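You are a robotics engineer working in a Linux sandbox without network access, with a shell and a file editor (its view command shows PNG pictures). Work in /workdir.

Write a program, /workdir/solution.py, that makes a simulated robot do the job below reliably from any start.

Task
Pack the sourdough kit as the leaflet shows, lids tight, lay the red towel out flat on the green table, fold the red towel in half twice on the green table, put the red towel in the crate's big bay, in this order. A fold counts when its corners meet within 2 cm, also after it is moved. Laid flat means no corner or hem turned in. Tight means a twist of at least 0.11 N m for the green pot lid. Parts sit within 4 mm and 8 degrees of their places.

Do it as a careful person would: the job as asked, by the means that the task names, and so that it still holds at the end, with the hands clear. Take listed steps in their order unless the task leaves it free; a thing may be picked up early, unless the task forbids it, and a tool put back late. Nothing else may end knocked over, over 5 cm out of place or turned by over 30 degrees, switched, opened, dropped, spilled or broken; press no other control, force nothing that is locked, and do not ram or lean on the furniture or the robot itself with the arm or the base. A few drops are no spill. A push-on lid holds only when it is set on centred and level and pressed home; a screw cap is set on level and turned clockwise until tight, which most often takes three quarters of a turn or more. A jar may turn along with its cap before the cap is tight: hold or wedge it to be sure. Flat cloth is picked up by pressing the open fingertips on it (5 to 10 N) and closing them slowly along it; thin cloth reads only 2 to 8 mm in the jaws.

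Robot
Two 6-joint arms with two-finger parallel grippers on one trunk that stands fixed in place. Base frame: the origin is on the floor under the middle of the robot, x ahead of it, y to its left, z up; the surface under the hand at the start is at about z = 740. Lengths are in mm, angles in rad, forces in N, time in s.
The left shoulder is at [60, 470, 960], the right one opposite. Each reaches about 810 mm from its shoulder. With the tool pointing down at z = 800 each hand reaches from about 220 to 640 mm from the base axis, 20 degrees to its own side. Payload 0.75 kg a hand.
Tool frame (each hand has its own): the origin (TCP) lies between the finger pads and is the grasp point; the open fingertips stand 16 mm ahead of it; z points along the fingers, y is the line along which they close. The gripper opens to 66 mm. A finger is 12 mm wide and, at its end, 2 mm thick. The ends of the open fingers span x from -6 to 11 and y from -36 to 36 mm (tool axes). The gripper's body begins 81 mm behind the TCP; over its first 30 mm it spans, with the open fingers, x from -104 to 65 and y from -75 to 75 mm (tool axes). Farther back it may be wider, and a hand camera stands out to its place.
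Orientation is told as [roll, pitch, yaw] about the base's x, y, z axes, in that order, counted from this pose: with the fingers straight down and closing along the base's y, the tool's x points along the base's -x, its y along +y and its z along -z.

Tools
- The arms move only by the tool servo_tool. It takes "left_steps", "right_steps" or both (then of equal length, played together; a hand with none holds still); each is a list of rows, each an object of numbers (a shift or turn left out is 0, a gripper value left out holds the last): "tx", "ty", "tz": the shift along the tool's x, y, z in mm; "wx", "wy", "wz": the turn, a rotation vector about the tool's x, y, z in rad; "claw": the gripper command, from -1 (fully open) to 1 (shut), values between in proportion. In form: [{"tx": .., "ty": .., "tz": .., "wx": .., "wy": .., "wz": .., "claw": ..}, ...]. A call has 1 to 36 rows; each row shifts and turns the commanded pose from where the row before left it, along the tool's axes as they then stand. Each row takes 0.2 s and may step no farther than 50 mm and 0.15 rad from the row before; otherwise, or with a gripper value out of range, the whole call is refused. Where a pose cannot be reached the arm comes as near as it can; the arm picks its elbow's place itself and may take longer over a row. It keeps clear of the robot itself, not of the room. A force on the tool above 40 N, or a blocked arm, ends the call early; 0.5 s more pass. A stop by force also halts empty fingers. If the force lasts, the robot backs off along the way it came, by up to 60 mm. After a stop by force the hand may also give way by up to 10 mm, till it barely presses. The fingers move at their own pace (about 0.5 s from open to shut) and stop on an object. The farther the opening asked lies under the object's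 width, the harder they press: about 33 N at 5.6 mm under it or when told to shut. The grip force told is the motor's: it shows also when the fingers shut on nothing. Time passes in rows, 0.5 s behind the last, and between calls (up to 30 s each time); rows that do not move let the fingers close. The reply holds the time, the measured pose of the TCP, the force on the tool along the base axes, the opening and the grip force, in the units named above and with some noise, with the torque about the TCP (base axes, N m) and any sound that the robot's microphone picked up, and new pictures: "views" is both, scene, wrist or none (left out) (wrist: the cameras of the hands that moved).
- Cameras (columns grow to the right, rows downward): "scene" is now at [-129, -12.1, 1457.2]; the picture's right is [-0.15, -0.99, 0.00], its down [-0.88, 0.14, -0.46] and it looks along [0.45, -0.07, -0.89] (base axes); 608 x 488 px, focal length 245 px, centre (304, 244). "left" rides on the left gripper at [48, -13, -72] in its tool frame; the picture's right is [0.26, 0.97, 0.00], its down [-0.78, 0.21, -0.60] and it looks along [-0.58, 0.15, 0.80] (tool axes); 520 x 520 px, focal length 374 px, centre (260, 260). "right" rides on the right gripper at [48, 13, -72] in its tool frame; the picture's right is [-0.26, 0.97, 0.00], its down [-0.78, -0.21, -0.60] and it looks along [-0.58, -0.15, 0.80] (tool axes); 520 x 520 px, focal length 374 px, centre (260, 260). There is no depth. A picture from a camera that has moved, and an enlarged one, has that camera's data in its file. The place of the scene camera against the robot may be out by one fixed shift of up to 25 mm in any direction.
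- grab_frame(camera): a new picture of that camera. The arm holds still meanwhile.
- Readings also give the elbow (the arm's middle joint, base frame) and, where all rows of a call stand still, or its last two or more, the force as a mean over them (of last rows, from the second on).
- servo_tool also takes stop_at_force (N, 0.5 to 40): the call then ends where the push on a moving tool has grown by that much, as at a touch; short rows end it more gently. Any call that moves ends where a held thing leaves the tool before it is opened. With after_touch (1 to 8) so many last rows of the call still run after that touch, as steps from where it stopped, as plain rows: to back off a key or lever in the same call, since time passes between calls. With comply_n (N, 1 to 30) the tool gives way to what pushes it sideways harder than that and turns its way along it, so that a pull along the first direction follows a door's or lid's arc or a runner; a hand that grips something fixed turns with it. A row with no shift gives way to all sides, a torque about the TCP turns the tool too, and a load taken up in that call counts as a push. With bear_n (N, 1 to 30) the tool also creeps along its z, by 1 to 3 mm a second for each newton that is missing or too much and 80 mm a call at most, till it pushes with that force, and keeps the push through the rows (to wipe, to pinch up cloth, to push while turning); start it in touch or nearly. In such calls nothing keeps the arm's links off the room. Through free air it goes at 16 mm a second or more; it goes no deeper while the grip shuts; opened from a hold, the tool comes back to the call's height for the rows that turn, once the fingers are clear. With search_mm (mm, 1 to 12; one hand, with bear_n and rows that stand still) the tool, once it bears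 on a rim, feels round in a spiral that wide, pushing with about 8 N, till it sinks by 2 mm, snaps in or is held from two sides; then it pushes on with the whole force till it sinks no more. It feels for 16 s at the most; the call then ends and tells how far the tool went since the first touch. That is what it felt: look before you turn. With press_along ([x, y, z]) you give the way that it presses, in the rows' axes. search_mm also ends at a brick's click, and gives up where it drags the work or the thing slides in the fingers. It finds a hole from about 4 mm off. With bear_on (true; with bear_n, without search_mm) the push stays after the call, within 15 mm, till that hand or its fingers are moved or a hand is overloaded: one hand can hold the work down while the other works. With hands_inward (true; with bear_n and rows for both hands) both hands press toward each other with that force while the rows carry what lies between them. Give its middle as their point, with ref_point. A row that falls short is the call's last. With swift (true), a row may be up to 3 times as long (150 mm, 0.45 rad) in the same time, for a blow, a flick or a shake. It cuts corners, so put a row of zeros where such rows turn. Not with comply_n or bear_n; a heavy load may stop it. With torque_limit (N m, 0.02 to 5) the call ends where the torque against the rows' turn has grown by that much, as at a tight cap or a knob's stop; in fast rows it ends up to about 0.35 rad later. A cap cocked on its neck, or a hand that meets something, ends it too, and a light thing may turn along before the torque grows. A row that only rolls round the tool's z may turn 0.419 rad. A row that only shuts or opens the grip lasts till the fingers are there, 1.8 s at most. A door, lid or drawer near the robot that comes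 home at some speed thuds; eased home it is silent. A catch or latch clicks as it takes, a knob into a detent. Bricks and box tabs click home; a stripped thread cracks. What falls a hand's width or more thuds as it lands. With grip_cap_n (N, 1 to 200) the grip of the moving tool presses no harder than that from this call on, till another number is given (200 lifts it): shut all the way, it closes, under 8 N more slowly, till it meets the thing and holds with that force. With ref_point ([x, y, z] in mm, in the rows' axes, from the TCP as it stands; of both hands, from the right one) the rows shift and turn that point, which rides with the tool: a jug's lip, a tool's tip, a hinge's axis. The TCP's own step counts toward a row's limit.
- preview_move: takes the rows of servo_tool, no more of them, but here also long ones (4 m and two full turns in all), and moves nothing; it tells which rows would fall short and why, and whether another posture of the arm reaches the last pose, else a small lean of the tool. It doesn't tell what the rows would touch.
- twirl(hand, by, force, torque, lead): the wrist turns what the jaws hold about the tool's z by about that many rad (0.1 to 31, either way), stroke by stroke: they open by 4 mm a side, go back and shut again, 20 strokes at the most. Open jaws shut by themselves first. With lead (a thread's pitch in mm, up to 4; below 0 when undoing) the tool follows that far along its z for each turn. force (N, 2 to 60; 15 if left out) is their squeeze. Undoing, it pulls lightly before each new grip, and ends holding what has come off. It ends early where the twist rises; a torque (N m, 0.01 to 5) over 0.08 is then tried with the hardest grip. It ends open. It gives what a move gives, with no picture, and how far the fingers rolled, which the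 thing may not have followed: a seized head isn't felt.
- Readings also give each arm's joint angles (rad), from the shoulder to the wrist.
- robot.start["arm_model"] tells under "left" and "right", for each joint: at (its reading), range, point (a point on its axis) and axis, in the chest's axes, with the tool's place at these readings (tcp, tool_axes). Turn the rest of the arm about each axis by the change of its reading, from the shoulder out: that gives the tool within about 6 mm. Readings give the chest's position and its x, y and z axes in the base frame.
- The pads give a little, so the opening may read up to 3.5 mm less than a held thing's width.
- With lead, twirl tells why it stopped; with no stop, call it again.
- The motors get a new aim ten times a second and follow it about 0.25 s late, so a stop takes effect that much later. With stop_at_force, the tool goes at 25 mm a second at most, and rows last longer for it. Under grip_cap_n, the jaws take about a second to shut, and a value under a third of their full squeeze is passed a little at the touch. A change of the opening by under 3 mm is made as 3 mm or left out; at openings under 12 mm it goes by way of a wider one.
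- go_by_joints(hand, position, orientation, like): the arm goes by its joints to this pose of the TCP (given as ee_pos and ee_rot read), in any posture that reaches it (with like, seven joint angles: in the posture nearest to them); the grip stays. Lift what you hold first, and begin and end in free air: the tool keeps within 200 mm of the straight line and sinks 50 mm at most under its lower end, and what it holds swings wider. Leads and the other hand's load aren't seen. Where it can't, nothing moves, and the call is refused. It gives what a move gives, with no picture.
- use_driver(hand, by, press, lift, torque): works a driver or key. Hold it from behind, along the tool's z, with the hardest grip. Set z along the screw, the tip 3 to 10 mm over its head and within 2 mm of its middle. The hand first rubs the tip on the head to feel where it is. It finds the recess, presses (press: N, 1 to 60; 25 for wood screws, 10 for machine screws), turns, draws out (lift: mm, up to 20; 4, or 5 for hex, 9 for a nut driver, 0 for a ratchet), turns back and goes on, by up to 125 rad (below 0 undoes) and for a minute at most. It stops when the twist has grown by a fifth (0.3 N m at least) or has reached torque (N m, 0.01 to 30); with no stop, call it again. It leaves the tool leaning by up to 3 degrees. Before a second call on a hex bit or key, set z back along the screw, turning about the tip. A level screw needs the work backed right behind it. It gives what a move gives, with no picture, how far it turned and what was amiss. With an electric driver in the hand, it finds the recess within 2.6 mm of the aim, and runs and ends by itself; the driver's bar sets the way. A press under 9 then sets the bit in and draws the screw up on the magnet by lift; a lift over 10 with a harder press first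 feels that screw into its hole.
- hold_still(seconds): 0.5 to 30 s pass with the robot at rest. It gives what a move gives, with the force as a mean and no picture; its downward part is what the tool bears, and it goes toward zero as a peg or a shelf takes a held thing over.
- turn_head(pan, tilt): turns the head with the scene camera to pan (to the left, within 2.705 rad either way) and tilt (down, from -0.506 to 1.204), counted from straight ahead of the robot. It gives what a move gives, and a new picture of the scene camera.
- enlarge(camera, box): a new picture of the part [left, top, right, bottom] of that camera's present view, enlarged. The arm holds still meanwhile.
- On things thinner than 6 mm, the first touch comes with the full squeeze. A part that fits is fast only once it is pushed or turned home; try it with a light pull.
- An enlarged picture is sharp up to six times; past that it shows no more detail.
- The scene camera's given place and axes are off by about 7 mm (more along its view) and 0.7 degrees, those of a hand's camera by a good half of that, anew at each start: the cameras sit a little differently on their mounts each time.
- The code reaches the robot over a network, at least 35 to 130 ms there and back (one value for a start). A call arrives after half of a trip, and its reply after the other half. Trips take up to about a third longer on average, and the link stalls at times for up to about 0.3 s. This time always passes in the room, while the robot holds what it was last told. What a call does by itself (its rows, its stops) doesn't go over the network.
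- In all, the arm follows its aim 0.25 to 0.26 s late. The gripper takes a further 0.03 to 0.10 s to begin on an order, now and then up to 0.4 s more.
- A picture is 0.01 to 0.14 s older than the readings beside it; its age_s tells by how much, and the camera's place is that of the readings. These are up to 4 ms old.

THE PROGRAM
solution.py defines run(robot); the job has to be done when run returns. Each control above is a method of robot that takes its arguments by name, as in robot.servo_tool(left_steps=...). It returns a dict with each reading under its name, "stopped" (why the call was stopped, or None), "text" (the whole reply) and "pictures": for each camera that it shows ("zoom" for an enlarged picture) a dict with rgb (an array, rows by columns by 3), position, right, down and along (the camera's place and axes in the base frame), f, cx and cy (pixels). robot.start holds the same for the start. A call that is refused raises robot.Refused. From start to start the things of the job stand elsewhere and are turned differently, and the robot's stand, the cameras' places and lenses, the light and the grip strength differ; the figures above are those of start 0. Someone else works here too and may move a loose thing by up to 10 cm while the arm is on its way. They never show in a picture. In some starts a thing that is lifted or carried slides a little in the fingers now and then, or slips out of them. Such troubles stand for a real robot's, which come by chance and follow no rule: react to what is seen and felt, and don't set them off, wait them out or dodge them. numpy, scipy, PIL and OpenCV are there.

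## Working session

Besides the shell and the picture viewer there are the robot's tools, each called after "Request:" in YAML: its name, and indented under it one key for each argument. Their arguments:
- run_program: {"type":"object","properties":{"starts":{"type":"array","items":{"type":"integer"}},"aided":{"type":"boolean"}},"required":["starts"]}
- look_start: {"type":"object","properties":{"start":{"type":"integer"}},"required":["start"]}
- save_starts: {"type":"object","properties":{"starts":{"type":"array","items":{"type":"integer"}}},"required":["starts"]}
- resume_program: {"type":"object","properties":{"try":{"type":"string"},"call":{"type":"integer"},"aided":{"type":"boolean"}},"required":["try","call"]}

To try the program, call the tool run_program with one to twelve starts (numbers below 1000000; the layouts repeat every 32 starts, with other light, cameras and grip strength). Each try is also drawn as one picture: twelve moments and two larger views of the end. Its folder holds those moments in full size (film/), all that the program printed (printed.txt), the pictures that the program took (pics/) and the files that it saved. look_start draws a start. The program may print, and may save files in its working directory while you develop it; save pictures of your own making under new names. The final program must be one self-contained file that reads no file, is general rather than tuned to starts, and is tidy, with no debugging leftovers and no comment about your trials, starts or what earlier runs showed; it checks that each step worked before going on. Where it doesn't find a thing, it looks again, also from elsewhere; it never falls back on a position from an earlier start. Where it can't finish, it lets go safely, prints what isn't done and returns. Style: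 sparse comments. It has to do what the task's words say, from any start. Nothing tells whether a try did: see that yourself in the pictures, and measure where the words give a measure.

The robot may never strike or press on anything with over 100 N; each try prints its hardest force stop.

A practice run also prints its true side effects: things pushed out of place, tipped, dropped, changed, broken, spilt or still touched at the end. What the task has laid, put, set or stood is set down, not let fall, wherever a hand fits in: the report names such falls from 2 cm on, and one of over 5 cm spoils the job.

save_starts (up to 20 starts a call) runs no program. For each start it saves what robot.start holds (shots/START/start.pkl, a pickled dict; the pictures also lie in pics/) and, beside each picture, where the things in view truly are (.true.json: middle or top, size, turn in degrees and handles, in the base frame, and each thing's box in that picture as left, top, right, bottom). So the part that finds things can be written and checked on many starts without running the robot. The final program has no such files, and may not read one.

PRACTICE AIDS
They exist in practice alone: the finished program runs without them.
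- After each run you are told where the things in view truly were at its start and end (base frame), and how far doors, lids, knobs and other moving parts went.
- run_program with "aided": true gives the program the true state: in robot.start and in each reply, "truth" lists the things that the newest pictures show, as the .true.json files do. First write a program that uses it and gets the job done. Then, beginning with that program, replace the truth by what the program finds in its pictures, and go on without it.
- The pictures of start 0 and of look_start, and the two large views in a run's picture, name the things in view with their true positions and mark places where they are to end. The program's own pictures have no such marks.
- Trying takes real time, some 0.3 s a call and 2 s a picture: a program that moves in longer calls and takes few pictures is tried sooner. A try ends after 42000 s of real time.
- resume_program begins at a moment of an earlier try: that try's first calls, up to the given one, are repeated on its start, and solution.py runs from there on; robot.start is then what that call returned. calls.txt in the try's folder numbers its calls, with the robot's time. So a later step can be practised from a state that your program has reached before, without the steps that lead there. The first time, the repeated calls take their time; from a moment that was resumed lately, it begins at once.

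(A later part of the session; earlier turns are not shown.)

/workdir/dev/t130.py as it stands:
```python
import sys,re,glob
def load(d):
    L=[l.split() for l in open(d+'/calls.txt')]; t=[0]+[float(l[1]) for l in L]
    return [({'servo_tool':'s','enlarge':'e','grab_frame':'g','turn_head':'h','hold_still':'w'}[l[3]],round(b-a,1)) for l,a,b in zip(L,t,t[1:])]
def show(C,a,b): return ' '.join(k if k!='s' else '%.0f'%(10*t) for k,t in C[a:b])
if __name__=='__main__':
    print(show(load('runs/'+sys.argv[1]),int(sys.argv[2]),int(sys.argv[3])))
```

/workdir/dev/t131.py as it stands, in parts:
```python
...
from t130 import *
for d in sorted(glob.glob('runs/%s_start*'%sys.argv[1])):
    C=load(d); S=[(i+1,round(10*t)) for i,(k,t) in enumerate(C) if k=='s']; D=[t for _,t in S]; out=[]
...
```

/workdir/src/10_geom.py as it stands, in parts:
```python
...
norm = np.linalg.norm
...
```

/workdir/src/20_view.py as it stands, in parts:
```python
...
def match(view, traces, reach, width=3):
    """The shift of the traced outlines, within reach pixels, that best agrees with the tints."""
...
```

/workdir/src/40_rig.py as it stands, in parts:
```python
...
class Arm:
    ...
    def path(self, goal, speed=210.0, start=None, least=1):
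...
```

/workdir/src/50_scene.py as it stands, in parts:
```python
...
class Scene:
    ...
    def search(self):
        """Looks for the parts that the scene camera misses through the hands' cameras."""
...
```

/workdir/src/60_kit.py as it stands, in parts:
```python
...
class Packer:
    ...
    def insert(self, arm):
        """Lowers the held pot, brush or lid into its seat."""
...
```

```bash
cd /workdir; cat > dev/t141.py <<'E'
import sys,glob; sys.path.insert(0,'dev')
from t130 import *
for d in sorted(glob.glob('runs/%s_start*'%sys.argv[1])):
    C=load(d); S=[(i+1,round(10*t)) for i,(k,t) in enumerate(C) if k=='s']; D=[t for _,t in S]
    for j in range(5,len(D)-5):
        if 9<=D[j]<=15 and 6<=D[j+1]<=11 and 10<=D[j+2]<=16 and 10<=D[j+3]<=20 and 14<=D[j+4]<=20 and S[j+4][0]-S[j][0]==4:
            a,b,c=D[j-3:j]
            if 28<=c<=45 and 14<=b<=22:
                i=S[j][0]-1
                f=lambda X:' '.join(('%d'%round(10*t) if k=='s' else k) for k,t in X).replace('e ','e')
                print(d[-3:],i+1,f(C[i-16:i]),'||',f(C[i+5:i+30]))
E
python3 dev/t141.py 055; echo; python3 dev/t141.py 048 | head -8
```

```text
130 929 eeee11 42 ee15 93 15 22 53 63 18 39 || 50 ee14 32 16 18 16 36 eeee9 63 ee16 82 19 28 79 22 18 12
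130 1146 eeee11 42 ee14 94 14 22 53 65 18 32 || 51 ee14 32 16 18 16 34 ee10 16 19 eeeeeeeeee9
130 1282 eeee11 42 ee14 88 14 22 53 63 18 39 || 52 ee14 32 15 18 16 36 eeee10 63 ee17 82 14 26 77 22 19 11
130 1444 eeee10 43 ee14 48 14 24 53 63 18 38 || 50 ee12 32 17 18 16 36 ee10 16 16 eeeeeeeeee9
130 1714 eeee11 42 ee14 88 19 22 55 63 18 32 || 50 ee14 32 16 18 16 34 ee11 16 16 eeeeeeeeee10
130 2201 eeee11 43 ee14 50 14 22 59 63 18 38 || 50 ee14 55 22 18 16 54 eeee10 61 ee16 80 14 16 16 73 14 25
130 2494 eee11 42 ee15 41 68 14 22 52 63 17 33 || 50 ee13 32 16 18 16 38 ee10 16 16 eeeeeeeeee9
133 1027 eeee11 43 ee15 52 14 22 53 69 18 32 || 51 ee14 49 22 18 16 54 eeee14 63 ee15 80 14 16 16 76 14 16
133 2251 eeee10 45 ee15 96 14 22 53 69 18 32 || 51 ee14 49 22 18 16 54 ee11 16 16 eeeeeeeeee9
133 2393 eeee10 43 ee14 48 14 22 53 69 17 39 || 51 ee13 47 22 18 16 54 ee11 16 16 eeeeeeeeee9
136 951 eeee10 42 ee14 52 14 22 53 69 18 33 || 50 ee13 47 22 17 16 53 eeee11 64 ee17 82 18 18 9 75 14 24
136 1164 eeee10 43 ee15 90 13 22 53 68 18 38 || 50 ee13 48 21 18 16 52 eeee11 63 ee14 82 15 24 79 10 23 17
136 1916 eeee12 42 ee15 49 14 22 53 69 17 33 || 50 ee14 46 23 18 15 52 eeee10 63 ee16 79 14 25 79 11 22 17
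139 1254 eeee11 42 ee15 94 14 22 61 65 18 32 || 50 ee13 32 16 17 17 35 eeee9 65 ee14 82 19 27 79 10 24 19
139 2074 eeee11 44 ee14 49 13 24 63 63 18 40 || 52 ee14 48 22 18 16 54 ee10 17 16 eeeeeeeeee9
139 2540 eeee11 42 ee17 94 14 22 61 64 18 33 || 50 ee13 50 22 18 16 54 eeee11 65 ee16 82 19 24 80 14 24 17
142 1006 eeee12 42 ee14 94 13 22 53 68 18 33 || 51 ee13 48 22 17 16 54 ee11 15 16 eeeeeeeeee9
142 1587 eeee10 42 ee14 48 13 22 53 62 17 33 || 50 ee11 48 24 18 15 54 ee10 16 15 eeeeeeeeee9
142 1788 eeee10 42 ee14 88 13 22 61 63 18 32 || 50 ee14 46 24 17 16 52 eeee10 63 ee16 82 13 24 79 9 22 17
142 2152 eeee11 42 ee14 93 14 22 53 62 18 32 || 49 ee12 32 17 17 16 36 eeee10 63 ee16 81 14 24 78 21 17 13
142 2368 eeee11 42 ee14 48 13 22 58 69 17 39 || 50 ee12 31 18 17 16 35 ee11 15 16 eeeeeeeeee9
142 2602 eeee10 42 ee14 90 13 22 52 63 18 32 || 50 ee15 48 7 22 19 16 54 ee10 15 16 eeeeee18 31 g 10
154 1243 eeee10 44 ee14 88 14 22 54 63 18 32 || 50 ee13 47 21 19 16 54 ee10 16 16 eeeeeeeeee9
154 1485 eeee10 42 ee14 50 14 22 53 62 18 38 || 50 ee12 47 23 18 16 54 eeee11 62 ee16 81 19 18 26 22 64 19
154 2088 49 ee15 43 8 ee14 100 19 25 53 63 18 32 || 51 ee13 32 8 15 18 16 35 eeee9 62 9 ee14 45 14 15 14 36
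154 2443 eee10 43 7 ee14 96 14 22 53 62 18 33 || 50 ee13 49 7 22 18 15 54 eeee11 62 9 ee14 82 19 26 77 21
157 1459 eeee10 43 ee14 48 14 24 53 68 18 33 || 50 ee14 32 16 17 16 36 ee11 15 16 eeeeeeeeee9
157 1665 eeee11 42 ee15 50 14 22 54 68 18 33 || 50 ee12 33 18 18 15 36 eeee10 64 ee17 50 14 18 27 19 64 14
157 2317 eeee11 43 ee15 49 14 23 53 71 18 34 || 51 ee11 49 22 18 15 55 ee10 16 16 eeeeeeeeee9
160 1041 eeee10 43 ee15 96 14 22 53 69 18 33 || 50 ee14 48 22 18 15 55 ee10 16 16 eeeeeeeeee9
160 1515 eee11 42 ee15 48 17 14 23 52 69 18 32 || 50 ee13 49 23 18 15 55 eeee11 63 ee14 82 19 25 79 22 18 14
160 1893 eeee10 43 ee15 50 14 22 52 69 18 39 || 50 ee16 47 21 18 16 54 ee10 16 16 eeeeeeeeee9
160 2364 eeee10 43 ee14 94 13 24 53 68 18 38 || 50 ee13 48 22 20 16 54 ee10 17 16 eeeeee17 32 g 11 8
163 911 eeee11 42 ee15 96 14 24 52 65 18 39 || 50 ee12 32 16 18 16 36 eeee9 63 ee16 83 14 16 22 36 14 26
163 1114 eeee10 43 ee15 94 14 24 59 62 19 38 || 50 ee12 49 23 19 16 54 ee11 16 16 eeeeeeeeee10
163 1313 eeee11 42 ee14 95 14 23 55 63 18 33 || 50 ee16 49 24 18 17 54 ee11 16 16 eeeeeeeeee9
163 1527 eeee11 43 ee14 97 15 23 55 62 19 32 || 50 ee15 49 23 18 16 54 ee11 16 16 eeeeeeeeee9
163 1715 eeee11 44 ee14 98 19 23 53 63 18 40 || 51 ee14 33 18 18 16 36 eeee9 65 ee17 82 14 18 16 36 10 24

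101 942 e11 42 ee14 94 14 22 e53 69 18 e33 e || 50 ee12 48 22 17 16 54 eeee11 63 ee16 82 13 24 e78 22 e
101 1252 e11 42 ee14 100 14 23 e52 69 18 e39 e || 50 ee12 32 15 18 16 35 ee11 16 16 eeeeeeeeee9
105 1024 e10 42 ee14 48 14 22 e53 69 18 e39 e || 51 ee14 50 8 24 17 16 54 eeee11 64 8 ee14 48 11 25 e77
108 973 e12 42 ee14 43 14 22 e53 63 19 e39 e || 51 ee15 32 18 19 16 36 eeee11 63 ee17 82 14 27 e78 22 e
112 1025 e11 43 ee14 56 14 24 e58 63 18 e38 e || 50 ee13 32 16 18 16 36 eeee11 63 ee16 82 16 27 e80 10 24
112 1316 e11 42 ee14 94 15 22 e61 63 18 e39 e || 50 ee14 32 16 18 16 36 ee10 16 16 eeeeeeeeee9
114 1077 e11 47 ee15 51 15 22 e53 64 18 e33 e || 51 ee15 49 23 20 17 55 eeee12 63 ee17 83 14 26 e78 22 e
114 1330 e12 43 ee15 99 14 23 e55 65 18 e41 e || 51 ee15 50 23 19 17 55 eeee12 63 ee15 84 10 27 e78 23 e
```

```bash
cd /workdir; cat > dev/t142.py <<'E'
import glob,re,ast,numpy as np
np.set_printoptions(linewidth=250,suppress=True)
def gp(c): return max(np.linalg.norm(a-b) for a in c for b in c), max(np.linalg.norm((a-b)[:2]) for a in c for b in c)
for f in sorted(glob.glob('runs/0[45]*/out.txt')):
    L=open(f).read().splitlines()
    for i,l in enumerate(L):
        if re.match(r'\d+ \d+s fold2',l):
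            lk=[x for x in L[max(0,i-6):i] if 'look area' in x][-1]
            cl=[x for x in L[max(0,i-6):i] if 'CLOTH' in x]
            m=re.search(r'flaw ([\d.]+) \[([^\]]*)\] (\[\[.*?\]\]) (.*)',lk)
            sides=np.array(m.group(2).split(),float); cor=np.array(ast.literal_eval(m.group(3)),float)
            c=np.array(ast.literal_eval(re.search(r'(\[\[.*?\]\])',cl[-1]).group(1)),float)
            u=cor[3]-cor[0];u/=np.linalg.norm(u); v=np.array([u[1],-u[0]])
            s=' '.join('%d:(%3d,%3d,%2d)'%(j,(q[:2]-cor[3])@v,(q[:2]-cor[3])@u,q[2]-740) for j,q in enumerate(c))
            j=max(k for k in range(i) if 'fold1' in L[k] or k==0)
            w=[re.findall(r'[\d.]+(?=\))',x) for x in L[j:i] if 'raised' in x]
            print(f[5:-8].replace('_start','_'),l.split()[0],'OK ' if 'CHECKPOINT' in L[min(i+1,len(L)-1)] else 'REJ',np.int32(sides),re.search(r'area (\S+)',lk).group(1),'fl',m.group(1),l.split('fold2')[1],s,'g %d %d'%gp(c),w[-3:])
E
python3 dev/t142.py | tr -d "'"; grep -h "pinch right\|TOWEL TROUBLE\|towed" runs/048_start{105,108,117,96}/out.txt | cut -c1-160 | tail -5
```

```text
046_2 23 REJ [178 196 179 196] 0.254 fl 6.7  True 10 [180 206] 0:(196, -4, 3) 1:(194, -3, 5) 2:(182, -3, 2) 3:(195,-13, 3) g 16 16 [[5.2, 3.8]]
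047_2 27 REJ [175 234 257 195] 0.304 fl 49.2  True 10 [227 237] 0:(159,-153, 1) 1:(199,-20, 1) 2:(205,-40, 1) 3:(151,-162, 1) g 149 149 [[2.6, 3.5], [9.9, 3.5]]
048_101 982 REJ [181 201 179 193] 0.258 fl 9.4  True 24 [181 214] 0:(184,  5, 2) 1:(190,-10, 1) 2:(196, -9,11) 3:(193, -4,11) g 21 19 [[3.5, 6.2]]
048_105 1066 REJ [173 206 197 191] 0.261 fl 22.8  True 4 [193 214] 0:(190,-19, 2) 1:(173, -7, 1) 2:(185,  9, 3) 3:(190, -3, 1) g 29 29 [[4.5, 3.6]]
048_108 1013 REJ [178 198 187 190] 0.253 fl 11.4  True 26 [186 211] 0:(193, -6, 2) 1:(179,  0, 1) 2:(187, 11, 1) 3:(196, -7, 6) g 22 21 [[4.3, 5.7]]
048_112 1066 REJ [177 197 187 196] 0.259 fl 11.7  True 23 [186 204] 0:(196, -6, 5) 1:(192, -7, 8) 2:(180,  3, 3) 3:(188, -7, 5) g 19 19 [[4.5, 5.2]]
048_114 1117 OK  [178 195 176 195] 0.252 fl 8.8  True 2 [181 212] 0:(198,-19, 1) 1:(179, -4, 1) 2:(198, -5, 4) 3:(197,-14, 3) g 24 24 [[3.1, 2.9]]
048_114 1370 REJ [177 197 184 204] 0.260 fl 13.9  True 17 [187 205] 0:(192, -2, 2) 1:(206,-28, 3) 2:(202,-17, 5) 3:(193,-12, 4) g 29 29 [[5.0, 5.7]]
048_117 913 REJ [178 241 247 183] 0.306 fl 41.6  True 4 [229 242] 0:(200,-108, 1) 1:(182,-12, 1) 2:(195,  6, 1) 3:(239,-114,11) g 128 128 [[7.3, 3.8]]
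048_119 1003 OK  [177 198 177 193] 0.250 fl 5.2  True 4 [182 205] 0:(203, -7, 2) 1:(198, -4, 6) 2:(187,  0, 1) 3:(194,-14, 3) g 17 17 [[3.3, 3.6]]
048_119 1476 OK  [178 196 177 196] 0.252 fl 7.2  True 17 [181 212] 0:(204,-16, 1) 1:(168,-15, 1) 2:(197, -1, 8) 3:(205,-15, 7) g 37 37 [[3.9, 3.6]]
048_123 1241 OK  [175 191 183 199] 0.250 fl 10.7  True 2 [186 202] 0:(183,-16, 1) 1:(197,-26, 1) 2:(202,-14, 1) 3:(193,-18,19) g 20 19 [[3.0, 5.7]]
048_127 1100 REJ [174 179 217 212] 0.264 fl 29.9  True 55 [206 212] 0:(205,-54, 1) 1:(192,-45, 3) 2:(177, -4, 8) 3:(176,-11, 1) g 57 57 [[4.0, 3.7]]
048_96 949 OK  [179 195 181 194] 0.253 fl 6.6  True 14 [182 200] 0:(204,-13, 5) 1:(197, -4, 5) 2:(189, -7, 1) 3:(203,-18, 2) g 17 17 [[2.9, 5.0]]
048_98 1057 REJ [180 198 184 197] 0.259 fl 10.1  True 2 [183 218] 0:(201,-10, 7) 1:(205,-24, 1) 2:(204,-28, 1) 3:(183,-15, 1) g 24 24 [[5.2, 3.8]]
048_98 1242 REJ [176 197 180 204] 0.258 fl 20.1  True 32 [182 212] 0:(191, -4, 1) 1:(197,-16, 1) 2:(208,-21, 7) 3:(188,  0, 1) g 29 29 [[2.1, 5.9], [3.4, 5.9]]
1139 1597s pinch right [391.8 -16.7 742. ] lean 0 [-9.   7.  -0.7] 3.1 50.0 9
1219 1733s pinch right [381.9 -33.1 742. ] lean 0 [ 4.5 -4.  -0.9] 2.3 50.0 9
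1289 1842s pinch right [378.6  13.  742. ] lean 0 [ 2.5 -3.8 -1.3] 2.3 50.0 9
1346 1945s pinch right [278.3  91.9 742. ] lean 14 [-10.2   3.9   1.2] 2.1 50.0 9
1395 2030s pinch right [451.7  17.2 742. ] lean 12 [-11.2  12.2   1.5] 3.8 50.0 9
```

```bash
cd /workdir; cat dev/dbg.py; cat build.py; for f in 10_geom 20_view 30_kin 40_rig 50_scene 55_plan 60_kit 90_run; do diff runs/src_048/$f.py src/$f.py; done; cat dev/x9.py; ls -t dev/x*.py | head -5
```

```text
def draw(view, things, others=(), scale=1):
    I = cv2.resize(np.uint8(view.rgb[..., ::-1] * (0.6 + 0.4 * view.clear[..., None])), None, fx=scale, fy=scale, interpolation=cv2.INTER_CUBIC)
    for t in things:
        if t.T is None: continue
        P, u, n = trace(view, t, others)
        if len(P) < 2: continue
        o, s = probe(view, t.tint, u, n, 2)
        for a, oo, ss in zip(u, o, s):
            cv2.circle(I, tuple(int(x) for x in ((a + .5) * scale - .5) * 16), 14, (255, 255, 0) if ss > .3 and abs(oo) < 1.5 else (0, 0, 255), -1, cv2.LINE_AA, 4)
    return I


import sys as _sys, pickle as _pickle, time as _time, os as _os
np.set_printoptions(precision=1, suppress=True, linewidth=220)
DBG = {'n': 0, 'truth': {}, 't': 0, 'out': None, 'log': None, 'offline': False, 't0': _time.time()}
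TRUE_NAMES = {'crate': 'sourdough kit crate', 'green pot': 'starter pot', 'yellow pot': 'flour pot', 'purple pot': 'seed pot', 'blue pot': 'salt pot', 'brush': 'round flour brush',
              'scraper': 'small bowl scraper', 'green lid': 'green pot lid', 'yellow lid': 'yellow pot lid', 'purple lid': 'purple pot lid', 'blue lid': 'blue pot lid'}
def tw(g): return g * [1, 1, 1, 1 / DEG, 1 / DEG, 1 / DEG]
def log(*a):
    if DBG['offline']: return print(*a)
    if DBG['out'] is None: DBG['out'] = open('out.txt', 'w', buffering=1)
    print(f"{DBG['n']} {DBG['t']:.0f}s", *a, file=DBG['out'])
def record(name, k, r):
    DBG['n'] += 1; DBG['t'] = r.get('time_s', DBG['t'])
    for t in r.get('truth') or []: DBG['truth'][t['name']] = t
    if DBG['offline']: return
    if DBG['log'] is None: DBG['log'] = open('log.pkl', 'wb')
    _pickle.dump((name, k, {a: b for a, b in r.items() if a != 'pictures'}, _time.time() - DBG['t0']), DBG['log']); DBG['log'].flush()
    odd = {a: b for a, b in r.items() if not a.startswith(('left_', 'right_', 'chest', 'head')) and 'joints allow' not in a and 'times; it has' not in a and a != 'taken' and not a.startswith(('stops so', 'stopped in')) and a not in ('pictures', 'text', 'truth', 'time_s') and b is not None}
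    if odd: log('  !', name, odd)
def show(tag, view, things=(), others=()):
    if not DBG['offline']: cv2.imwrite(f"d{DBG['n']:04d}_{tag}.jpg", draw(view, things, others))
def truth(thing, raw=False):
    t = DBG['truth'].get(TRUE_NAMES.get(thing.name, thing.name))
    if raw: return log('  RAW', t)
    if t and thing.T is not None:
        log('  TRUE', thing.name, t['centre'], 'tilt', t['tilt'], 'yaw', t['yaw'], 'est-true', thing.middle - t['centre'] - DBG.get('gauge', 0), 'tilt %.1f' % (tilt(thing.T) / DEG), 'yaw %.1f' % (bearing(thing.T[:3, 0]) / DEG), {k: v for k, v in t.items() if k not in ('name', 'centre', 'size', 'yaw', 'tilt', 'foot_top_z')})
def gauge(scene):
    t = DBG['truth'].get('green table')
    if t: DBG['gauge'] = scene.table.foot - t['top']; log('gauge', DBG['gauge'])
def seated(packer, part):
    t = DBG['truth'].get(TRUE_NAMES.get(part.name, part.name)); c = DBG['truth'].get('sourdough kit crate')
    if t and c:
        C = standing(c['centre'], bearing(packer.scene.crate.T[:3, 0]))
        log('  SEAT', part.name, np.array(t['centre']) - carry(C @ part.seat, part.height / 2 * Z), 'tilt', t['tilt'], 'yaw', t['yaw'], 'z', t['foot_top_z'], 'crate', c['centre'][:2], c['yaw'], 'F', packer.rig.reply['right_ft_force'])
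def snap(rig, tag, cams=()):
    if DBG['offline']: return
    u = rig.head.project(np.array([470, 60, 830.]))
    rgb = rig.call('enlarge', camera='scene', box=[u[0] - 115, u[1] - 92, u[0] + 115, u[1] + 92])['pictures']['zoom']['rgb']
    cv2.imwrite(f"s{DBG['n']:04d}_{tag}.jpg", np.asarray(rgb)[..., ::-1])
    cloth(tag)
    for c in cams:
        cv2.imwrite(f"s{DBG['n']:04d}_{tag}_{c}.jpg", np.asarray(rig.call('grab_frame', camera=c)['pictures'][c]['rgb'])[..., ::-1])
def cloth(tag=''):
    t = DBG['truth'].get('red towel')
    if t: log('  CLOTH', tag, np.int32(t['own_corners']).tolist(), t['lies_open'], t['top_z'], {k: v for k, v in t.items() if k not in ('name', 'centre', 'corners', 'own_corners', 'lies_open', 'top_z', 'box')})
def show_outline(view, o):
    if DBG['offline']: return
    I = np.uint8(view.rgb[..., ::-1]).copy()
    for p in view.project(o.points[::3]): cv2.circle(I, tuple(map(int, p)), 1, (255, 255, 0), -1)
    for t in o.tips:
        a, b = view.project(np.array([t.point, t.point + 25 * t.out]))
        cv2.line(I, tuple(map(int, a)), tuple(map(int, b)), (0, 255, 255), 2); cv2.putText(I, '%.0f' % (t.angle / DEG), tuple(map(int, b)), 0, .7, (0, 255, 255), 2)
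        if t.hem is not None: cv2.line(I, tuple(map(int, a)), tuple(map(int, view.project(t.point + 45 * t.hem))), (255, 0, 0), 3)
    I = cv2.copyMakeBorder(I, 0, 0, 0, max(660 - I.shape[1], 0), 0)
    x = int(np.clip(view.project(o.points).mean(0)[0] - 330, 0, I.shape[1] - 660))
    cv2.imwrite(f"s{DBG['n']:04d}_look.jpg", I[:, x:x + 660])
    log('  look', 'area %.3f flaw %.1f' % (o.area, o.flaw()), o.sides, np.int32(o.corners[:, :2]).tolist(), [(np.int32(t.point[:2]).tolist(), int(t.angle / DEG)) for t in o.tips]); cloth()
    _pickle.dump((cv2.imencode('.png', np.uint8(view.rgb + .5))[1], view.T, view.f, view.centre + .5, DBG['truth'].get('red towel'), DBG.get('gauge')), open(f"v{DBG['n']:04d}.pkl", 'wb'))
def checkpoint(scene, tag, **more):
    rig = scene.rig
    st = dict(arms=[{k: v for k, v in vars(a).items() if k not in ('rig', 'load')} for a in rig.arms], head=(rig.head.T, rig.head.f, rig.head.centre + .5, rig.head.size),
              things={t.name: t.T for t in [scene.table, scene.crate, scene.rest] + scene.parts}, packed=[t.name for t in scene.packed], towel=scene.towel, leaflet=scene.leaflet, more=more, gauge=DBG.get('gauge', 0))
    _pickle.dump(st, open(f"ck_{DBG['n']:04d}_{tag}.pkl", 'wb')); log('CHECKPOINT', tag)
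def restore(robot):
    import base64, zlib
    S = _pickle.loads(zlib.decompress(base64.b64decode(STATE)))
    now = robot.hold_still(seconds=0.5)['time_s']; st = S[min(S, key=lambda t: abs(t + 0.7 - now))]; log('RESUME', st['more']['name'], now)
    rig = Rig.__new__(Rig); rig.robot, rig.reply, rig.sounds = robot, robot.start, ''
    rig.arms = rig.left, rig.right = Arm.__new__(Arm), Arm.__new__(Arm)
    for a, d in zip(rig.arms, st['arms']): vars(a).update(d, rig=rig, load=None)
    T, f, c, size = st['head']; rig.head = View(np.zeros((size[1], size[0], 3)), T, f, c)
    rig.call('hold_still', seconds=0.5)
    s = Scene(rig)
    for t in [s.table, s.crate, s.rest] + s.parts: t.T = st['things'].get(t.name)
    s.packed = [t for t in s.parts if t.name in st['packed']]; s.towel, s.leaflet = st['towel'], st['leaflet']; DBG['gauge'] = st['gauge']
    return rig, s, st['more']
import sys,glob,re
# build.py [final] [extra files...]
args=sys.argv[1:]; final='final' in args; extra=[a for a in args if a.endswith('.py')]
out=next((a[2:] for a in args if a.startswith('o=')),'solution.py')
parts=[open(f).read().rstrip('\n') for f in sorted(glob.glob('/workdir/src/*.py'))]
s='\n\n\n'.join(parts)+'\n'
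if final: s=''.join(l for l in s.splitlines(True) if '#DBG' not in l)
else: s+='\n\n'+open('/workdir/dev/dbg.py').read()+''.join('\n\n'+open(f).read() for f in extra)
open(out,'w').write(s); compile(s,out,'exec')
5a6
> import time
30a31,36
> def cramp(arm, T):
>     """What it costs that the pose comes close to the arm's limits or to the plate."""
>     room = norm(np.maximum(carry(T, BODY)[:, ::2] - PLATE, 0), axis=1).min()
>     return 100 * max(arm.strain(T) - 0.85, 0) + 4 * max(20 - room, 0)
> 
> 
65c71
<                 cramped = 0 if part.is_round else 100 * max(arm.strain(slanted(T, TIP)) - 0.85, 0)
---
>                 cramped = 0 if part.is_round else cramp(arm, slanted(T, TIP))
106c106
<         cost, hold, arm, spot = best
---
>         _, hold, arm, spot = best
109c109
<         log('hop', part.name, part.foot, arm.side, 'lean %.0f' % (180 - tilt(hold) / DEG), 'to', spot if spot is None else spot[:3, 3], 'cost %.0f' % cost)  #DBG
---
>         log('hop', part.name, part.foot, arm.side, 'lean %.0f' % (180 - tilt(hold) / DEG), 'to', spot if spot is None else spot[:3, 3], 'cost %.0f' % best[0])  #DBG
360,362c360,363
<         """The same, and how nearly the slot points at the shoulder, which would leave the wrist straight."""
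<         askew = abs(C[:3, 1] @ heading(self.rig.right.radial(carry(C, Crate.SLOT))))
<         return self.reach_gap(C) + 120 * max(0.55 - askew, 0) * (self.scene.scraper not in self.scene.packed)
---
>         """The same, and how awkwardly the slot lies: pointing at the shoulder, or leaving the hand no room by the plate."""
>         slot = carry(C, Crate.SLOT)
>         askew, crowded = abs(C[:3, 1] @ heading(self.rig.right.radial(slot))), PLATE[0] + 30 + 180 * abs(C[0, 0]) - slot[0]
>         return self.reach_gap(C) + (120 * max(0.55 - askew, 0) + max(crowded, 0)) * (self.scene.scraper not in self.scene.packed)
423,424c424,425
<             except Trouble as trouble:
<                 log('TROUBLE', trouble)  #DBG
---
>             except Trouble:
>                 log('TROUBLE', _sys.exc_info()[1])  #DBG
447,448c448,449
<             except Trouble as trouble:
<                 log('TROUBLE', trouble)  #DBG
---
>             except Trouble:
>                 log('TROUBLE', _sys.exc_info()[1])  #DBG
524,525c525,526
<             except Trouble as trouble:
<                 log('TROUBLE', trouble)  #DBG
---
>             except Trouble:
>                 log('TROUBLE', _sys.exc_info()[1])  #DBG
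3c3
< PATIENCE = 3000.0  # seconds after which the towel is not begun again
---
> PATIENCE = 15000.0  # seconds of real time after which the towel is not begun again
6c6
< def put_towel_away(scene, packer, folder):
---
> def put_towel_away(scene, packer, folder, deadline):
11,12c11
<     deadline = scene.rig.reply['time_s'] + PATIENCE
<     for tries_left in reversed(range(8)):
---
>     for tries_left in reversed(range(12)):
28c27
<             if not tries_left:
---
>             if not tries_left or time.time() > deadline:
33c32
<     rig = Rig(robot)
---
>     rig, deadline = Rig(robot), time.time() + PATIENCE
44c43
<         put_towel_away(scene, packer, folder)
---
>         put_towel_away(scene, packer, folder, deadline)
def run(robot):
    global TWO_LAYERS
    rig, s, more = restore(robot); f = Folder(rig, s); p = Packer(rig, s)
    s.pots, s.lids, s.packed, s.parts = [], [], [], []; s.rest.T = None
    s.survey = lambda *a: None; TWO_LAYERS = 1; P0 = robot.P.copy(); Outline.is_quartered = lambda *s: True
    for edge, cx, cy, yaw in ((305, 550, -360, 0), (190, 450, -410, 20)):
        log('VARIANT', edge, cx, cy); s.table.T = standing((edge + 350, 0)); s.crate.T = standing((cx, cy), yaw * DEG); robot.P[:] = P0
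        def strip():
            x = max(f.origin[0] + 52, 355); robot.P[:] = np.array([x, .4 * x - 50, 741]) + np.abs(robot.U[:, :1] - SHORT / 2) * heading(25 * DEG) + (robot.U[:, 1:] - LONG / 2) * heading(115 * DEG)
        for step in [lambda: f.flatten(time.time() + 4), f.fold_lengthwise, strip, f.fold_across, f.stow]:
            try: step()
            except Trouble as e: log('TROUBLE', e); f.hands.let_go(rig.arms)
dev/x9.py
dev/x20.py
dev/x19.py
dev/x11.py
dev/x18.py
```

```bash
cd /workdir; cat src/55_plan.py; sed -n 1,415p src/20_view.py
```

```text
# ---------------------------------------------------------------- keeping clear

PLATE = 200, 833  # front edge and top of the plate that bears the arms
BODY = np.array([[x, y, -81.0] for x in np.linspace(-104, 65, 13) for y in np.linspace(-75, 75, 11)
                 if abs(x) < 50 or abs(y) < 40]
                + [[65, y, z] for z in np.linspace(-72, -150, 6) for y in np.linspace(-45, 45, 7)])


def hand_points(opening):
    fingers = [[x, side * (opening / 2 + y), TIP[2] - d] for d in range(0, 97, 8) for side in (-1, 1)
               for x in np.linspace(-3 - .353 * d, 10 + .196 * d, 3 + d // 30) for y in (.095 * d, 2 + .445 * d)]
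    return np.vstack([fingers, BODY])


def reaching(arm, point, R, least=0, toward=None, ease=0.6):
    """The pose with the fingertips at the point and the axes R leant outward by as nearly least degrees as will do."""
    axis, options = np.cross(heading(arm.radial(point) if toward is None else toward), Z), []
    for lean in sorted(range(0, 85, 2), key=lambda lean: abs(lean - least)):
        T = pose(point, spin(lean * DEG * axis) @ R) @ pose(-TIP)
        options.append((arm.strain(T), T))
        if options[-1][0] < ease:
            break
    return min(options, key=first)[1]


def slanted(T, point):
    """The pose leant a little more about that point of the tool."""
    return pose(carry(T, point), spin(9 * DEG * unit(np.cross(T[:3, 2], Z))) @ T[:3, :3]) @ pose(-point)


def cramp(arm, T):
    """What it costs that the pose comes close to the arm's limits or to the plate."""
    room = norm(np.maximum(carry(T, BODY)[:, ::2] - PLATE, 0), axis=1).min()
    return 100 * max(arm.strain(T) - 0.85, 0) + 4 * max(20 - room, 0)


class Relief:
    """How high things stand on the table, widened by margins of -1 to 4 cells; the first leaves out the soft towel."""

    def __init__(self, scene, *without):
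        hard = TABLE + scene.leaflet
        hard[GRID[..., 0] < PLATE[0]] = PLATE[1]
        for thing in scene.known:
            if thing not in without:
                for corners in thing.corners():
                    corners = carry(thing.T, corners)
                    hard = np.maximum(hard, footprint(corners) * np.float32(corners[:, 2].max()))
        self.rig, self.heights = scene.rig, hard if 'towel' in without else np.maximum(hard, TABLE + scene.towel)
        self.maps = np.array([cv2.erode(hard, disk(1))] + [cv2.dilate(self.heights, disk(margin)) for margin in range(5)])

    def depths(self, points):
        """How deep the points reach into the relief, for each margin."""
        i, j = cells(points).T
        return (self.maps[:, i, j] - points[:, 2]).max(1)

    def cost(self, arm, T, points, rise=80):
        """How awkward and how tight the pose is; about 40 at the limit of what can be done."""
        strain = max(arm.strain(T), arm.strain(shifted(T, rise * Z)))
        if strain > 1:
            return np.inf
        depths, q = self.depths(carry(T, points)), arm.joints(T)
        return (np.inf if depths[0] > 0 else
                np.clip(depths[1:], 0, 8) @ (6, 2, 1, .5, .3) + 40 * strain ** 3 + 2 * abs(q[3]) + 1.5 * q[5] ** 2)

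    def best_pose(self, arm, part, place, hold, play):
        """The cost and the tool pose of the best way to have the part, held so, at that place, with play for the fingers."""
        points, best = hand_points(min(part.girth(hold) + play, OPEN)), (np.inf, None)
        for turn in range(part.turns):
            T = place @ pose(R=spin(2 * np.pi * turn / part.turns * Z)) @ inverse(hold)
            if abs(T[2, 1]) < 0.15:
                cramped = 0 if part.is_round else cramp(arm, slanted(T, TIP))
                best = min(best, (self.cost(arm, T, points) + cramped, T), key=first)
        return best

    def route(self, arm, goal):
        """Up, across over everything and down to the goal."""
        points, path = hand_points(arm.width), [arm.tool]
        if arm.load:
            points = np.vstack([points] + [carry(arm.hold, corners) for corners in arm.load.corners()])
        top = max(T[2, 3] + self.depths(carry(T, points))[-1] for T in path + arm.path(goal, 60)) + 15
        if not arm.load and norm(arm.miss(goal)[:2]) > 40:
            top = max(top, TABLE + 95)
        for T in [shifted(T, (top - T[2, 3]) * Z) for T in (arm.tool, goal) if T[2, 3] < top] + [goal]:
            path += arm.path(T, start=path[-1])
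        return path[1:]

    def travel(self, goals, rest=2):
        for _ in range(3):
            self.rig.follow({arm: self.route(arm, goal) for arm, goal in goals.items()}, rest)
            for arm in goals:
                arm.check_load()
            if all(norm(arm.miss(goal)) < 12 for arm, goal in goals.items()):
                return
        raise Trouble('an arm is held up')
# ---------------------------------------------------------------- pictures

# Each tint is a stretch in the plane of log(R/G) and log(B/G), with a tolerance.
TINTS = {
    'table': ((-.22, -.13), (-.29, -.19), .10),
    'green': ((-.60, -.28), (-1.2, -.48), .19),
    'yellow': ((.08, -.72), (.32, -1.9), .20),
    'blue': ((-.41, .21), (-.7, .5), .22),
    'purple': ((.19, .19), (.65, .65), .16),
    'red': ((.66, -.13), (1.7, -.3), .24),
    'wood': ((.12, -.24), (.30, -.60), .11),
    'grey': ((.01, -.07), (-.01, .06), .10),
}


class View:
    """A picture and the pose T of its camera."""

    def __init__(self, rgb, T, f, centre):
        self.T, self.f, self.centre = T, f, np.asarray(centre) - 0.5
        self.rgb = cv2.GaussianBlur(np.asarray(rgb, np.float32), (0, 0), 0.8)
        self.size = np.array(self.rgb.shape[1::-1])
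        self.clear = np.ones(self.rgb.shape[:2], np.float32)
        logs = np.log(self.rgb + 6)
        self.chroma = logs[..., ::2] - logs[..., 1:2]
        usual = np.float32([-.255, -.155])
        table = norm(self.chroma[::4, ::4] - usual, axis=2) < .16
        self.maps, self.light = {}, 150.0
        if table.sum() > 200:
            self.chroma -= np.median(self.chroma[::4, ::4][table], 0) - usual
            self.light = np.median(self.rgb[::4, ::4, 1][table])
        redness, blueness = np.moveaxis(self.chroma, 2, 0)
        glare = np.clip((self.rgb[..., 0] - 232) / 12, 0, 1) * (blueness < 0)  # it bleaches wood and red cloth
        redness += glare * np.clip(np.maximum(np.minimum(-0.5 * blueness, 0.2) - redness, 3 * redness - 0.75), 0, 0.25)

    @property
    def eye(self):
        return self.T[:3, 3]

    def tint(self, name):
        if name not in self.maps:
            if name == 'white':
                self.maps[name] = self.tint('grey') * np.clip(5 * self.rgb[..., 1] / self.light - 2.2, 0, 1)
            else:
                a, b, tolerance = map(np.float32, TINTS[name])
                along = np.clip((self.chroma - a) @ (b - a) / ((b - a) @ (b - a)), 0, 1)
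                off = norm(self.chroma - a - along[..., None] * (b - a), axis=2)
                self.maps[name] = np.clip(2 - 1.5 * off / tolerance, 0, 1)
        return self.maps[name]

    def project(self, points):
        d = (np.asarray(points) - self.eye) @ self.T[:3, :3]
        return d[..., :2] / np.maximum(d[..., 2:], 1) * self.f + self.centre

    def onto(self, pixels, z):
        d = (np.asarray(pixels) - self.centre) / self.f @ self.T[:3, :2].T + self.T[:3, 2]
        return self.eye + d * (z - self.eye[2]) / d[..., 2:]

    def sees(self, points):
        return sample(self.clear, self.project(points)) > 0.99


def sample(image, pixels):
    grid = np.asarray(pixels, np.float32)
    if not grid.size:
        return np.zeros(grid.shape[:-1] + image.shape[2:])
    values = cv2.remap(image, grid.reshape(-1, grid.shape[-2], 2), None, cv2.INTER_LINEAR)
    return values.reshape(grid.shape[:-1] + image.shape[2:])


def camera_pose(picture):
    axes = np.array([picture['right'], picture['down'], picture['along']], float).T
    return pose(picture['position'], Rotation.from_matrix(axes).as_matrix())


def blobs(mask, least):
    """The connected patches of a mask, largest first."""
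    count, labels, stats, _ = cv2.connectedComponentsWithStats(np.uint8(mask))
    order = sorted(range(1, count), key=lambda k: -stats[k, 4])
    return [labels == k for k in order if stats[k, 4] >= least]


# ---------------------------------------------------------------- shapes

def drum(radius, low, high):
    return np.array([-radius, -radius, low]), np.array([radius, radius, high]), True


def block(low, high):
    return np.array(low, float), np.array(high, float), False


def line(a, b, out, step):
    """Edge samples: each a point, the edge's direction and the way out of the coloured side."""
    a, b = np.array(a, float), np.array(b, float)
    count = int(np.clip(norm(b - a) / step, 1, 120))
    points = a + (np.arange(count)[:, None] + 0.5) / count * (b - a)
    return np.stack(np.broadcast_arrays(points, unit(b - a), out), 1)


def ring(centre, radius, step, outward=1.0, rise=0.0):
    angles = np.linspace(0, 2 * np.pi, int(2 * np.pi * radius / step) + 6, endpoint=False)
    radial = np.c_[np.cos(angles), np.sin(angles), 0 * angles]
    return np.stack([centre + radius * radial, np.cross(Z, radial), outward * radial + rise * Z], 1)


def drum_outline(low, high, eye, step):
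    radius, edges = high[0], []
    for z, side in ((low[2], -1), (high[2], 1)):
        rim = ring(z * Z, radius, step, 0.7, 0.7 * side)
        wall_shows = rim[:, 0, :2] @ eye[:2] > radius ** 2
        edges.append(rim[wall_shows != (side * (eye[2] - z) > 0)])
    if norm(eye[:2]) > radius:
        for side in (-1, 1):
            out = heading(bearing(eye) + side * np.arccos(radius / norm(eye[:2])))
            edges.append(line(radius * out + low[2] * Z, radius * out + high[2] * Z, out, step))
    return edges


def block_outline(low, high, eye, step):
    faces = [(k, side, bound[k]) for k in range(3) for side, bound in ((-1, low), (1, high))]
    edges = []
    for i, si, ci in faces:
        for j, sj, cj in faces:
            if i != j and si * (eye[i] - ci) > 0 >= sj * (eye[j] - cj):
                a, b, out = low.copy(), high.copy(), np.zeros(3)
                a[[i, j]] = b[[i, j]] = ci, cj
                out[[i, j]] = 0.7 * si, 0.7 * sj
                edges.append(line(a, b, out, step))
    return edges


class Thing:
    """A rigid thing made of drums and blocks; T is the pose of the middle of its foot."""

    def __init__(self, name, tint, solids, rims=(), seat=None):
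        self.name, self.tint, self.solids, self.rims, self.seat = name, tint, solids, rims, seat
        self.is_round = solids[0][2]
        self.radius = max(high[0] for _, high, _ in solids)
        self.width = 2 * max(high[1] for _, high, _ in solids)
        self.height = max([high[2] for _, high, _ in solids] + [centre[2] for centre, _ in rims])
        self.turns = 24 if self.is_round else 2
        self.T, self.was_held = None, False

    @property
    def foot(self):
        return self.T[:3, 3]

    @property
    def middle(self):
        return carry(self.T, self.height / 2 * Z)

    @property
    def top(self):
        return max(carry(self.T, corners)[:, 2].max() for corners in self.corners())

    def girth(self, hold):
        """Its width between the fingers when hold is its pose in the tool frame."""
        return self.height if abs(hold[1, 2]) > 0.7 else self.width

    def posed(self, middle, yaw, fallen):
        return pose(middle, spin(yaw * Z) @ spin(np.pi / 2 * fallen * X)) @ pose(-self.height / 2 * Z)

    def corners(self):
        """For each solid, points that span it, in the thing's own frame."""
        for low, high, is_round in self.solids:
            plan = (ring(0 * Z, high[0], 12)[:, 0, :2] if is_round else
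                    [(x, y) for x in np.linspace(low[0], high[0], 5) for y in (low[1], high[1])])
            yield np.array([[x, y, z] for x, y in plan for z in (low[2], high[2])])

    def cast(self, eye, points):
        """Where the rays from the eye first meet the thing; 1 is at the points."""
        back = inverse(self.T)
        o = carry(back, eye)
        d = carry(back, points) - o + 1e-9
        nearest = np.full(len(d), np.inf)
        for low, high, is_round in self.solids:
            a, b = (low - o) / d, (high - o) / d
            near, far = np.minimum(a, b).max(1), np.maximum(a, b).min(1)
            if is_round:
                A, B = (d[:, :2] ** 2).sum(1), d[:, :2] @ o[:2]
                root = np.sqrt(np.maximum(B * B - A * (o[:2] @ o[:2] - high[0] ** 2), 0))
                near, far = np.maximum(near, (-B - root) / A), np.minimum(far, (root - B) / A)
            nearest = np.where((0 < near) & (near < far), np.minimum(nearest, near), nearest)
        return nearest

    def contour(self, eye, step):
        return np.vstack([edge for low, high, is_round in self.solids
                          for edge in (drum_outline if is_round else block_outline)(low, high, eye, step)])

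    def markings(self, step):
        return [ring(np.array(centre, float), radius, step, -1.0) for centre, radius in self.rims]

    def outline(self, view):
        step = 4 * norm(view.eye - self.middle) / view.f
        contour = self.contour(carry(inverse(self.T), view.eye), step)
        edges = np.vstack([contour] + self.markings(step)) @ self.T[:3, :3].T
        edges[:, 0] += self.foot
        meets = self.cast(view.eye, edges[:, 0] + 0.8 * edges[:, 2])
        return edges[np.where(np.arange(len(edges)) < len(contour), np.isinf(meets), meets > 0.999)]


class Crate(Thing):
    DECK, FLOOR = 23.0, 5.0
    HOLES = ((-78, -161, 27.3), (0, -161, 24.85), (78, -161, 22.4), (78, -95, 19.9), (-82, -95, 20.4))
    SLOT = np.array([0, -93.0, 0])
    BAY = np.array([0, 62.0, FLOOR])

    def __init__(self):
        solids = [block((-126, -195, 0), (126, -65, self.DECK)), block((-126, 190, 0), (126, 195, 36)),
                  block((-126, -65, 0), (-121, 195, 36)), block((121, -65, 0), (126, 195, 36))]
        super().__init__('crate', 'wood', solids, [((x, y, self.DECK), r) for x, y, r in self.HOLES])

    def contour(self, eye, step):
        edges = super().contour(eye, step)
        inside = (np.abs(edges[:, 0, :2]) < (125, 194)).all(1)
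        edges[inside, 0, 2] = np.maximum(edges[inside, 0, 2], self.FLOOR)
        return edges

    def markings(self, step):
        slot = self.SLOT + self.DECK * Z
        sides = [line(slot + side * across - along, slot + side * across + along, -side * unit(across), step)
                 for across, along in ((3.05 * Y, 40 * X), (41.3 * X, 2 * Y)) for side in (-1, 1)]
        return super().markings(step) + sides


class Table(Thing):
    def __init__(self):
        super().__init__('table', 'table', [block((-350, -600, -25), (350, 600, 0))])

    def contour(self, eye, step):
        edges = super().contour(eye, step)
        return edges[edges[:, 0, 2] > -0.1]


class Fingers(Thing):
    """The two wedges of a gripper, in its tool frame."""

    def __init__(self, opening):
        super().__init__('fingers', 'grey', [drum(1, 0, 1)])
        self.opening, self.T = opening, pose()

    def hulls(self, view, length):
        for side in (-1, 1):
            corners = np.array([[x, side * (self.opening / 2 + y), 15.7 - d] for d in (0, length)
                                for x in (8.4 + .196 * d, -1.6 - .353 * d) for y in (.095 * d, 1.65 + .445 * d)])
            yield corners[cv2.convexHull(np.float32(view.project(corners)), returnPoints=False)[:, 0]]

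    def outline(self, view):
        edges = np.vstack([line(a, b, unit(np.cross(b - a, a - view.eye)), 0.8)
                           for hull in self.hulls(view, 30) for a, b in zip(hull, np.roll(hull, -1, 0))])
        return edges[edges[:, 0, 2] > -6]

    def mask(self, view):
        for hull in self.hulls(view, 75):
            corners = np.int32(view.project(hull))
            cv2.fillConvexPoly(view.clear, corners, 0.0)
            cv2.polylines(view.clear, [corners], True, 0.0, 5)


# ---------------------------------------------------------------- fitting shapes to pictures

def trace(view, thing, others=()):
    """The thing's visible edge points, their pixels and their outward normals in the picture."""
    edges = thing.outline(view)
    edges = edges[view.sees(edges[:, 0])]
    for other in others:
        if other is not thing:
            behind = np.inf if other.tint == thing.tint else 1.0
            edges = edges[(other.cast(view.eye, edges[:, 0] + 1.5 * edges[:, 2] + 1.5 * Z) >= behind)
                          & (other.cast(view.eye, edges[:, 0] - edges[:, 2] + 1.5 * Z) >= 1.0)]
    pixels = view.project(edges[:, 0])
    normals = unit(view.project(edges[:, 0] + edges[:, 1]) - pixels)[:, ::-1] * (1, -1)
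    outward = ((view.project(edges[:, 0] + edges[:, 2]) - pixels) * normals).sum(1)
    return edges[:, 0], pixels, normals * np.sign(outward)[:, None]


def probe(view, tint, pixels, normals, reach, any_edge=False):
    """How far out along each normal the picture's edge lies, and how distinct it is (0 to 1)."""
    steps = np.arange(-reach - 3.5, reach + 3.6, 0.5)
    grid = pixels[:, None] + steps[:, None] * normals[:, None]
    beside = normals[:, None, ::-1] * (1.2, -1.2)
    rgb = (sample(view.rgb, grid + beside) + sample(view.rgb, grid - beside)) / 2
    member, clear = sample(view.tint(tint), grid), sample(view.clear, grid) > 0.99
    change = (rgb[:, 4:-8] - rgb[:, 8:-4]) / (rgb.mean((1, 2), keepdims=True) + 20)
    contrast = norm(change, axis=2)
    fitting = np.maximum(member[:, :-12] - member[:, 12:], 0)
    if tint in ('wood', 'white'):
        fitting = np.maximum(fitting, member[:, :-12] * np.minimum(change[..., 0] * 8, 1))
    if any_edge:
        fitting = np.maximum(fitting, np.minimum(5 * contrast, 0.7))
    fitting *= clear[:, :-12] & clear[:, 12:]
    before, middle, after = contrast[:, :-2], contrast[:, 1:-1], contrast[:, 2:]
    fitting = fitting[:, 1:-1] * (middle >= np.maximum(before, after))
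    offsets = steps[7:-7] + (after - before) / np.maximum(8 * middle - 4 * before - 4 * after, 1e-3)
    best = np.arange(len(pixels)), (middle * fitting * np.exp(-0.5 * (steps[7:-7] / reach) ** 2)).argmax(1)
    return np.clip(offsets[best], -reach, reach), fitting[best]


def match(view, traces, reach, width=3):
    """The shift of the traced outlines, within reach pixels, that best agrees with the tints."""
    span = np.arange(-(reach // width), reach // width + 1) * width
    shifts = np.stack(np.meshgrid(span, span), -1).reshape(-1, 1, 2)
    score, count = np.zeros(len(shifts)), 8
    for tint, (_, pixels, normals) in traces:
        if len(pixels):
            some = slice(None, None, 1 + len(pixels) // 120)
            at, out = pixels[some] + shifts, width * normals[some]
            inside, outside = sample(view.tint(tint), at - out), sample(view.tint(tint), at + out)
            if tint == 'wood':
                darker = sample(view.rgb, at + out)[..., 0] / (sample(view.rgb, at - out)[..., 0] + 1)
                outside = outside * np.clip(5 * darker - 3.7, 0, 1)
            score += (inside * (1 - outside) * sample(view.clear, at + out)).sum(1)
            count += at.shape[1]
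    best = score.argmax()
    return score[best] / count, shifts[best, 0]


def overlap(view, thing, others):
    """How well the thing's coloured faces take in the patch of its tint, which glare and labels may thin out."""
    steps = np.linspace(-0.72, 0.72, 40) * max(thing.height, 2 * thing.radius)
    points = thing.middle + np.array(list(itertools.product(steps, steps))) @ view.T[:3, :2].T
    for other in others:
        if other is not thing:
            points = points[other.cast(view.eye, points) >= (np.inf if other.tint == thing.tint else 1.0)]
    points = points[view.sees(points)]
    depths = np.minimum(thing.cast(view.eye, points), 2)
    hits = carry(inverse(thing.T), view.eye + depths[:, None] * (points - view.eye))
    expected = depths < 2
    for centre, radius in thing.rims:
        expected &= norm(hits - centre, axis=1) > radius + 1
    seen = sample(view.tint(thing.tint), view.project(points)) > 0.5
    inside, filled = (expected & seen).sum() / (10 + np.array([seen.sum(), expected.sum()]))
    return inside * min(filled / 0.3, 0.8 + 0.2 * filled)


def slide(view, thing, poses, shifts):
    """Leaves the thing at the pose and shift whose outline lies best on the picture's edges."""
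    soft = cv2.GaussianBlur(np.log(view.rgb + 15), (0, 0), 2.5)
    slopes = [cv2.Sobel(soft, cv2.CV_32F, 1 - k, k) * view.clear[..., None] for k in (0, 1)]
    options = []
    for thing.T in poses:
        points, _, normals = (values[::3] for values in trace(view, thing))
        if len(points) > 8:
            pixels = view.project(points + shifts[:, None])
            across = norm(sum(sample(slopes[k], pixels) * normals[:, k, None] for k in (0, 1)), axis=2)
            scores = np.tanh(across / 0.5).mean(1) - 0.003 * norm(shifts, axis=1)
            options.append((scores.max(), shifted(thing.T, shifts[scores.argmax()])))
    thing.T = max(options, key=first, default=(0, thing.T))[1]


def faint_places(view, thing, poses, shifts):
    """The poses, each shifted to where its outline runs best along the picture's edges, however faint; the best first."""
    soft = cv2.GaussianBlur(np.log(view.rgb + 15).mean(2), (0, 0), 1.5)
    slopes = np.dstack([cv2.Sobel(soft, cv2.CV_32F, 1 - k, k) * view.clear for k in (0, 1)])
    options = []
    for thing.T in poses:
        points, _, normals = trace(view, thing)
        if len(points) > 8:
            some = slice(None, None, 1 + len(points) // 60)
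            met = sample(slopes, view.project(points[some] + shifts[:, None]))
            scores = ((np.abs((met * normals[some]).sum(2)) / (norm(met, axis=2) + 0.03)) ** 3).mean(1)
            options.append((-scores.max(), shifted(thing.T, shifts[scores.argmax()])))
    return [T for _, T in sorted(options, key=first)]


def aim(view, things, others, reach, rolls=(0,)):
    """Turns the camera so that the outlines of the things roughly cover them."""
    start, options = view.T, []
    for roll in rolls:
        view.T = start @ pose(R=spin(roll * DEG * Z))
        score, shift = match(view, [(thing.tint, trace(view, thing, others)) for thing in things], reach, 4)
        options.append((score, view.T @ pose(R=spin(np.array([shift[1], -shift[0], 0]) * 0.85 / view.f))))
    view.T = max(options, key=first)[1]


def align(view, loose, others=(), camera=spread(0, 0, 0, 0, 0, 0), reaches=(6, 4, 2.5, 2), start=None, any_edge=False):
    """Moves the camera and the loose things ({thing: covariance}) till their edges meet the picture's.

    Returns the share of each thing's outline that was found, and the camera's new covariance."""
    bodies = [view] + list(loose)
    origins = [view.T if start is None else start] + [thing.T for thing in loose]
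    prior = np.zeros((6 * len(bodies),) * 2)
    for k, covariance in enumerate([camera] + list(loose.values())):
        prior[6 * k:6 * k + 6, 6 * k:6 * k + 6] = np.linalg.inv(covariance)
    found, normal = dict.fromkeys(loose, 0.0), prior
    for reach in reaches:
        slopes, offsets, strengths = [], [], []
        for k, thing in enumerate(loose, 1):
            points, pixels, normals = trace(view, thing, others)
            if len(points) < 4:
                continue
            offset, strength = probe(view, thing.tint, pixels, normals, reach, any_edge)
            found[thing] = ((strength > 0.3) & (np.abs(offset) < 1.5)).sum() / (len(points) + 8)
            depth = (points - view.eye) @ view.T[:3, 2]
            pull = np.c_[view.f * normals, -((pixels - view.centre) * normals).sum(1)] / depth[:, None]
            pull = pull @ view.T[:3, :3].T
            slope = np.zeros((len(points), len(prior)))
            slope[:, :6] = -np.c_[pull, np.cross(points - view.eye, pull)]
            slope[:, 6 * k:6 * k + 6] = np.c_[pull, np.cross(points - thing.foot, pull)]
            slopes.append(slope)
            offsets.append(offset)
            strengths.append(strength * (strength > 0.2))
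        if not slopes:
            break
        slope, offset, strength = np.vstack(slopes), np.concatenate(offsets), np.concatenate(strengths)
        gone = np.concatenate([gap(origin, body.T) for origin, body in zip(origins, bodies)])
        step = np.zeros(len(prior))
        for scale in (1, 0.5, 0.35, 0.3):
            weight = strength / (1 + ((offset - slope @ step) / (scale * reach)) ** 2) ** 2
            normal = slope.T @ (weight[:, None] * slope) + prior
            step = np.linalg.solve(normal, slope.T @ (weight * offset) - prior @ gone)
        for body, twist in zip(bodies, step.reshape(-1, 6)):
            body.T = nudged(body.T, twist)
    return found, np.linalg.inv(normal)[:6, :6]
```

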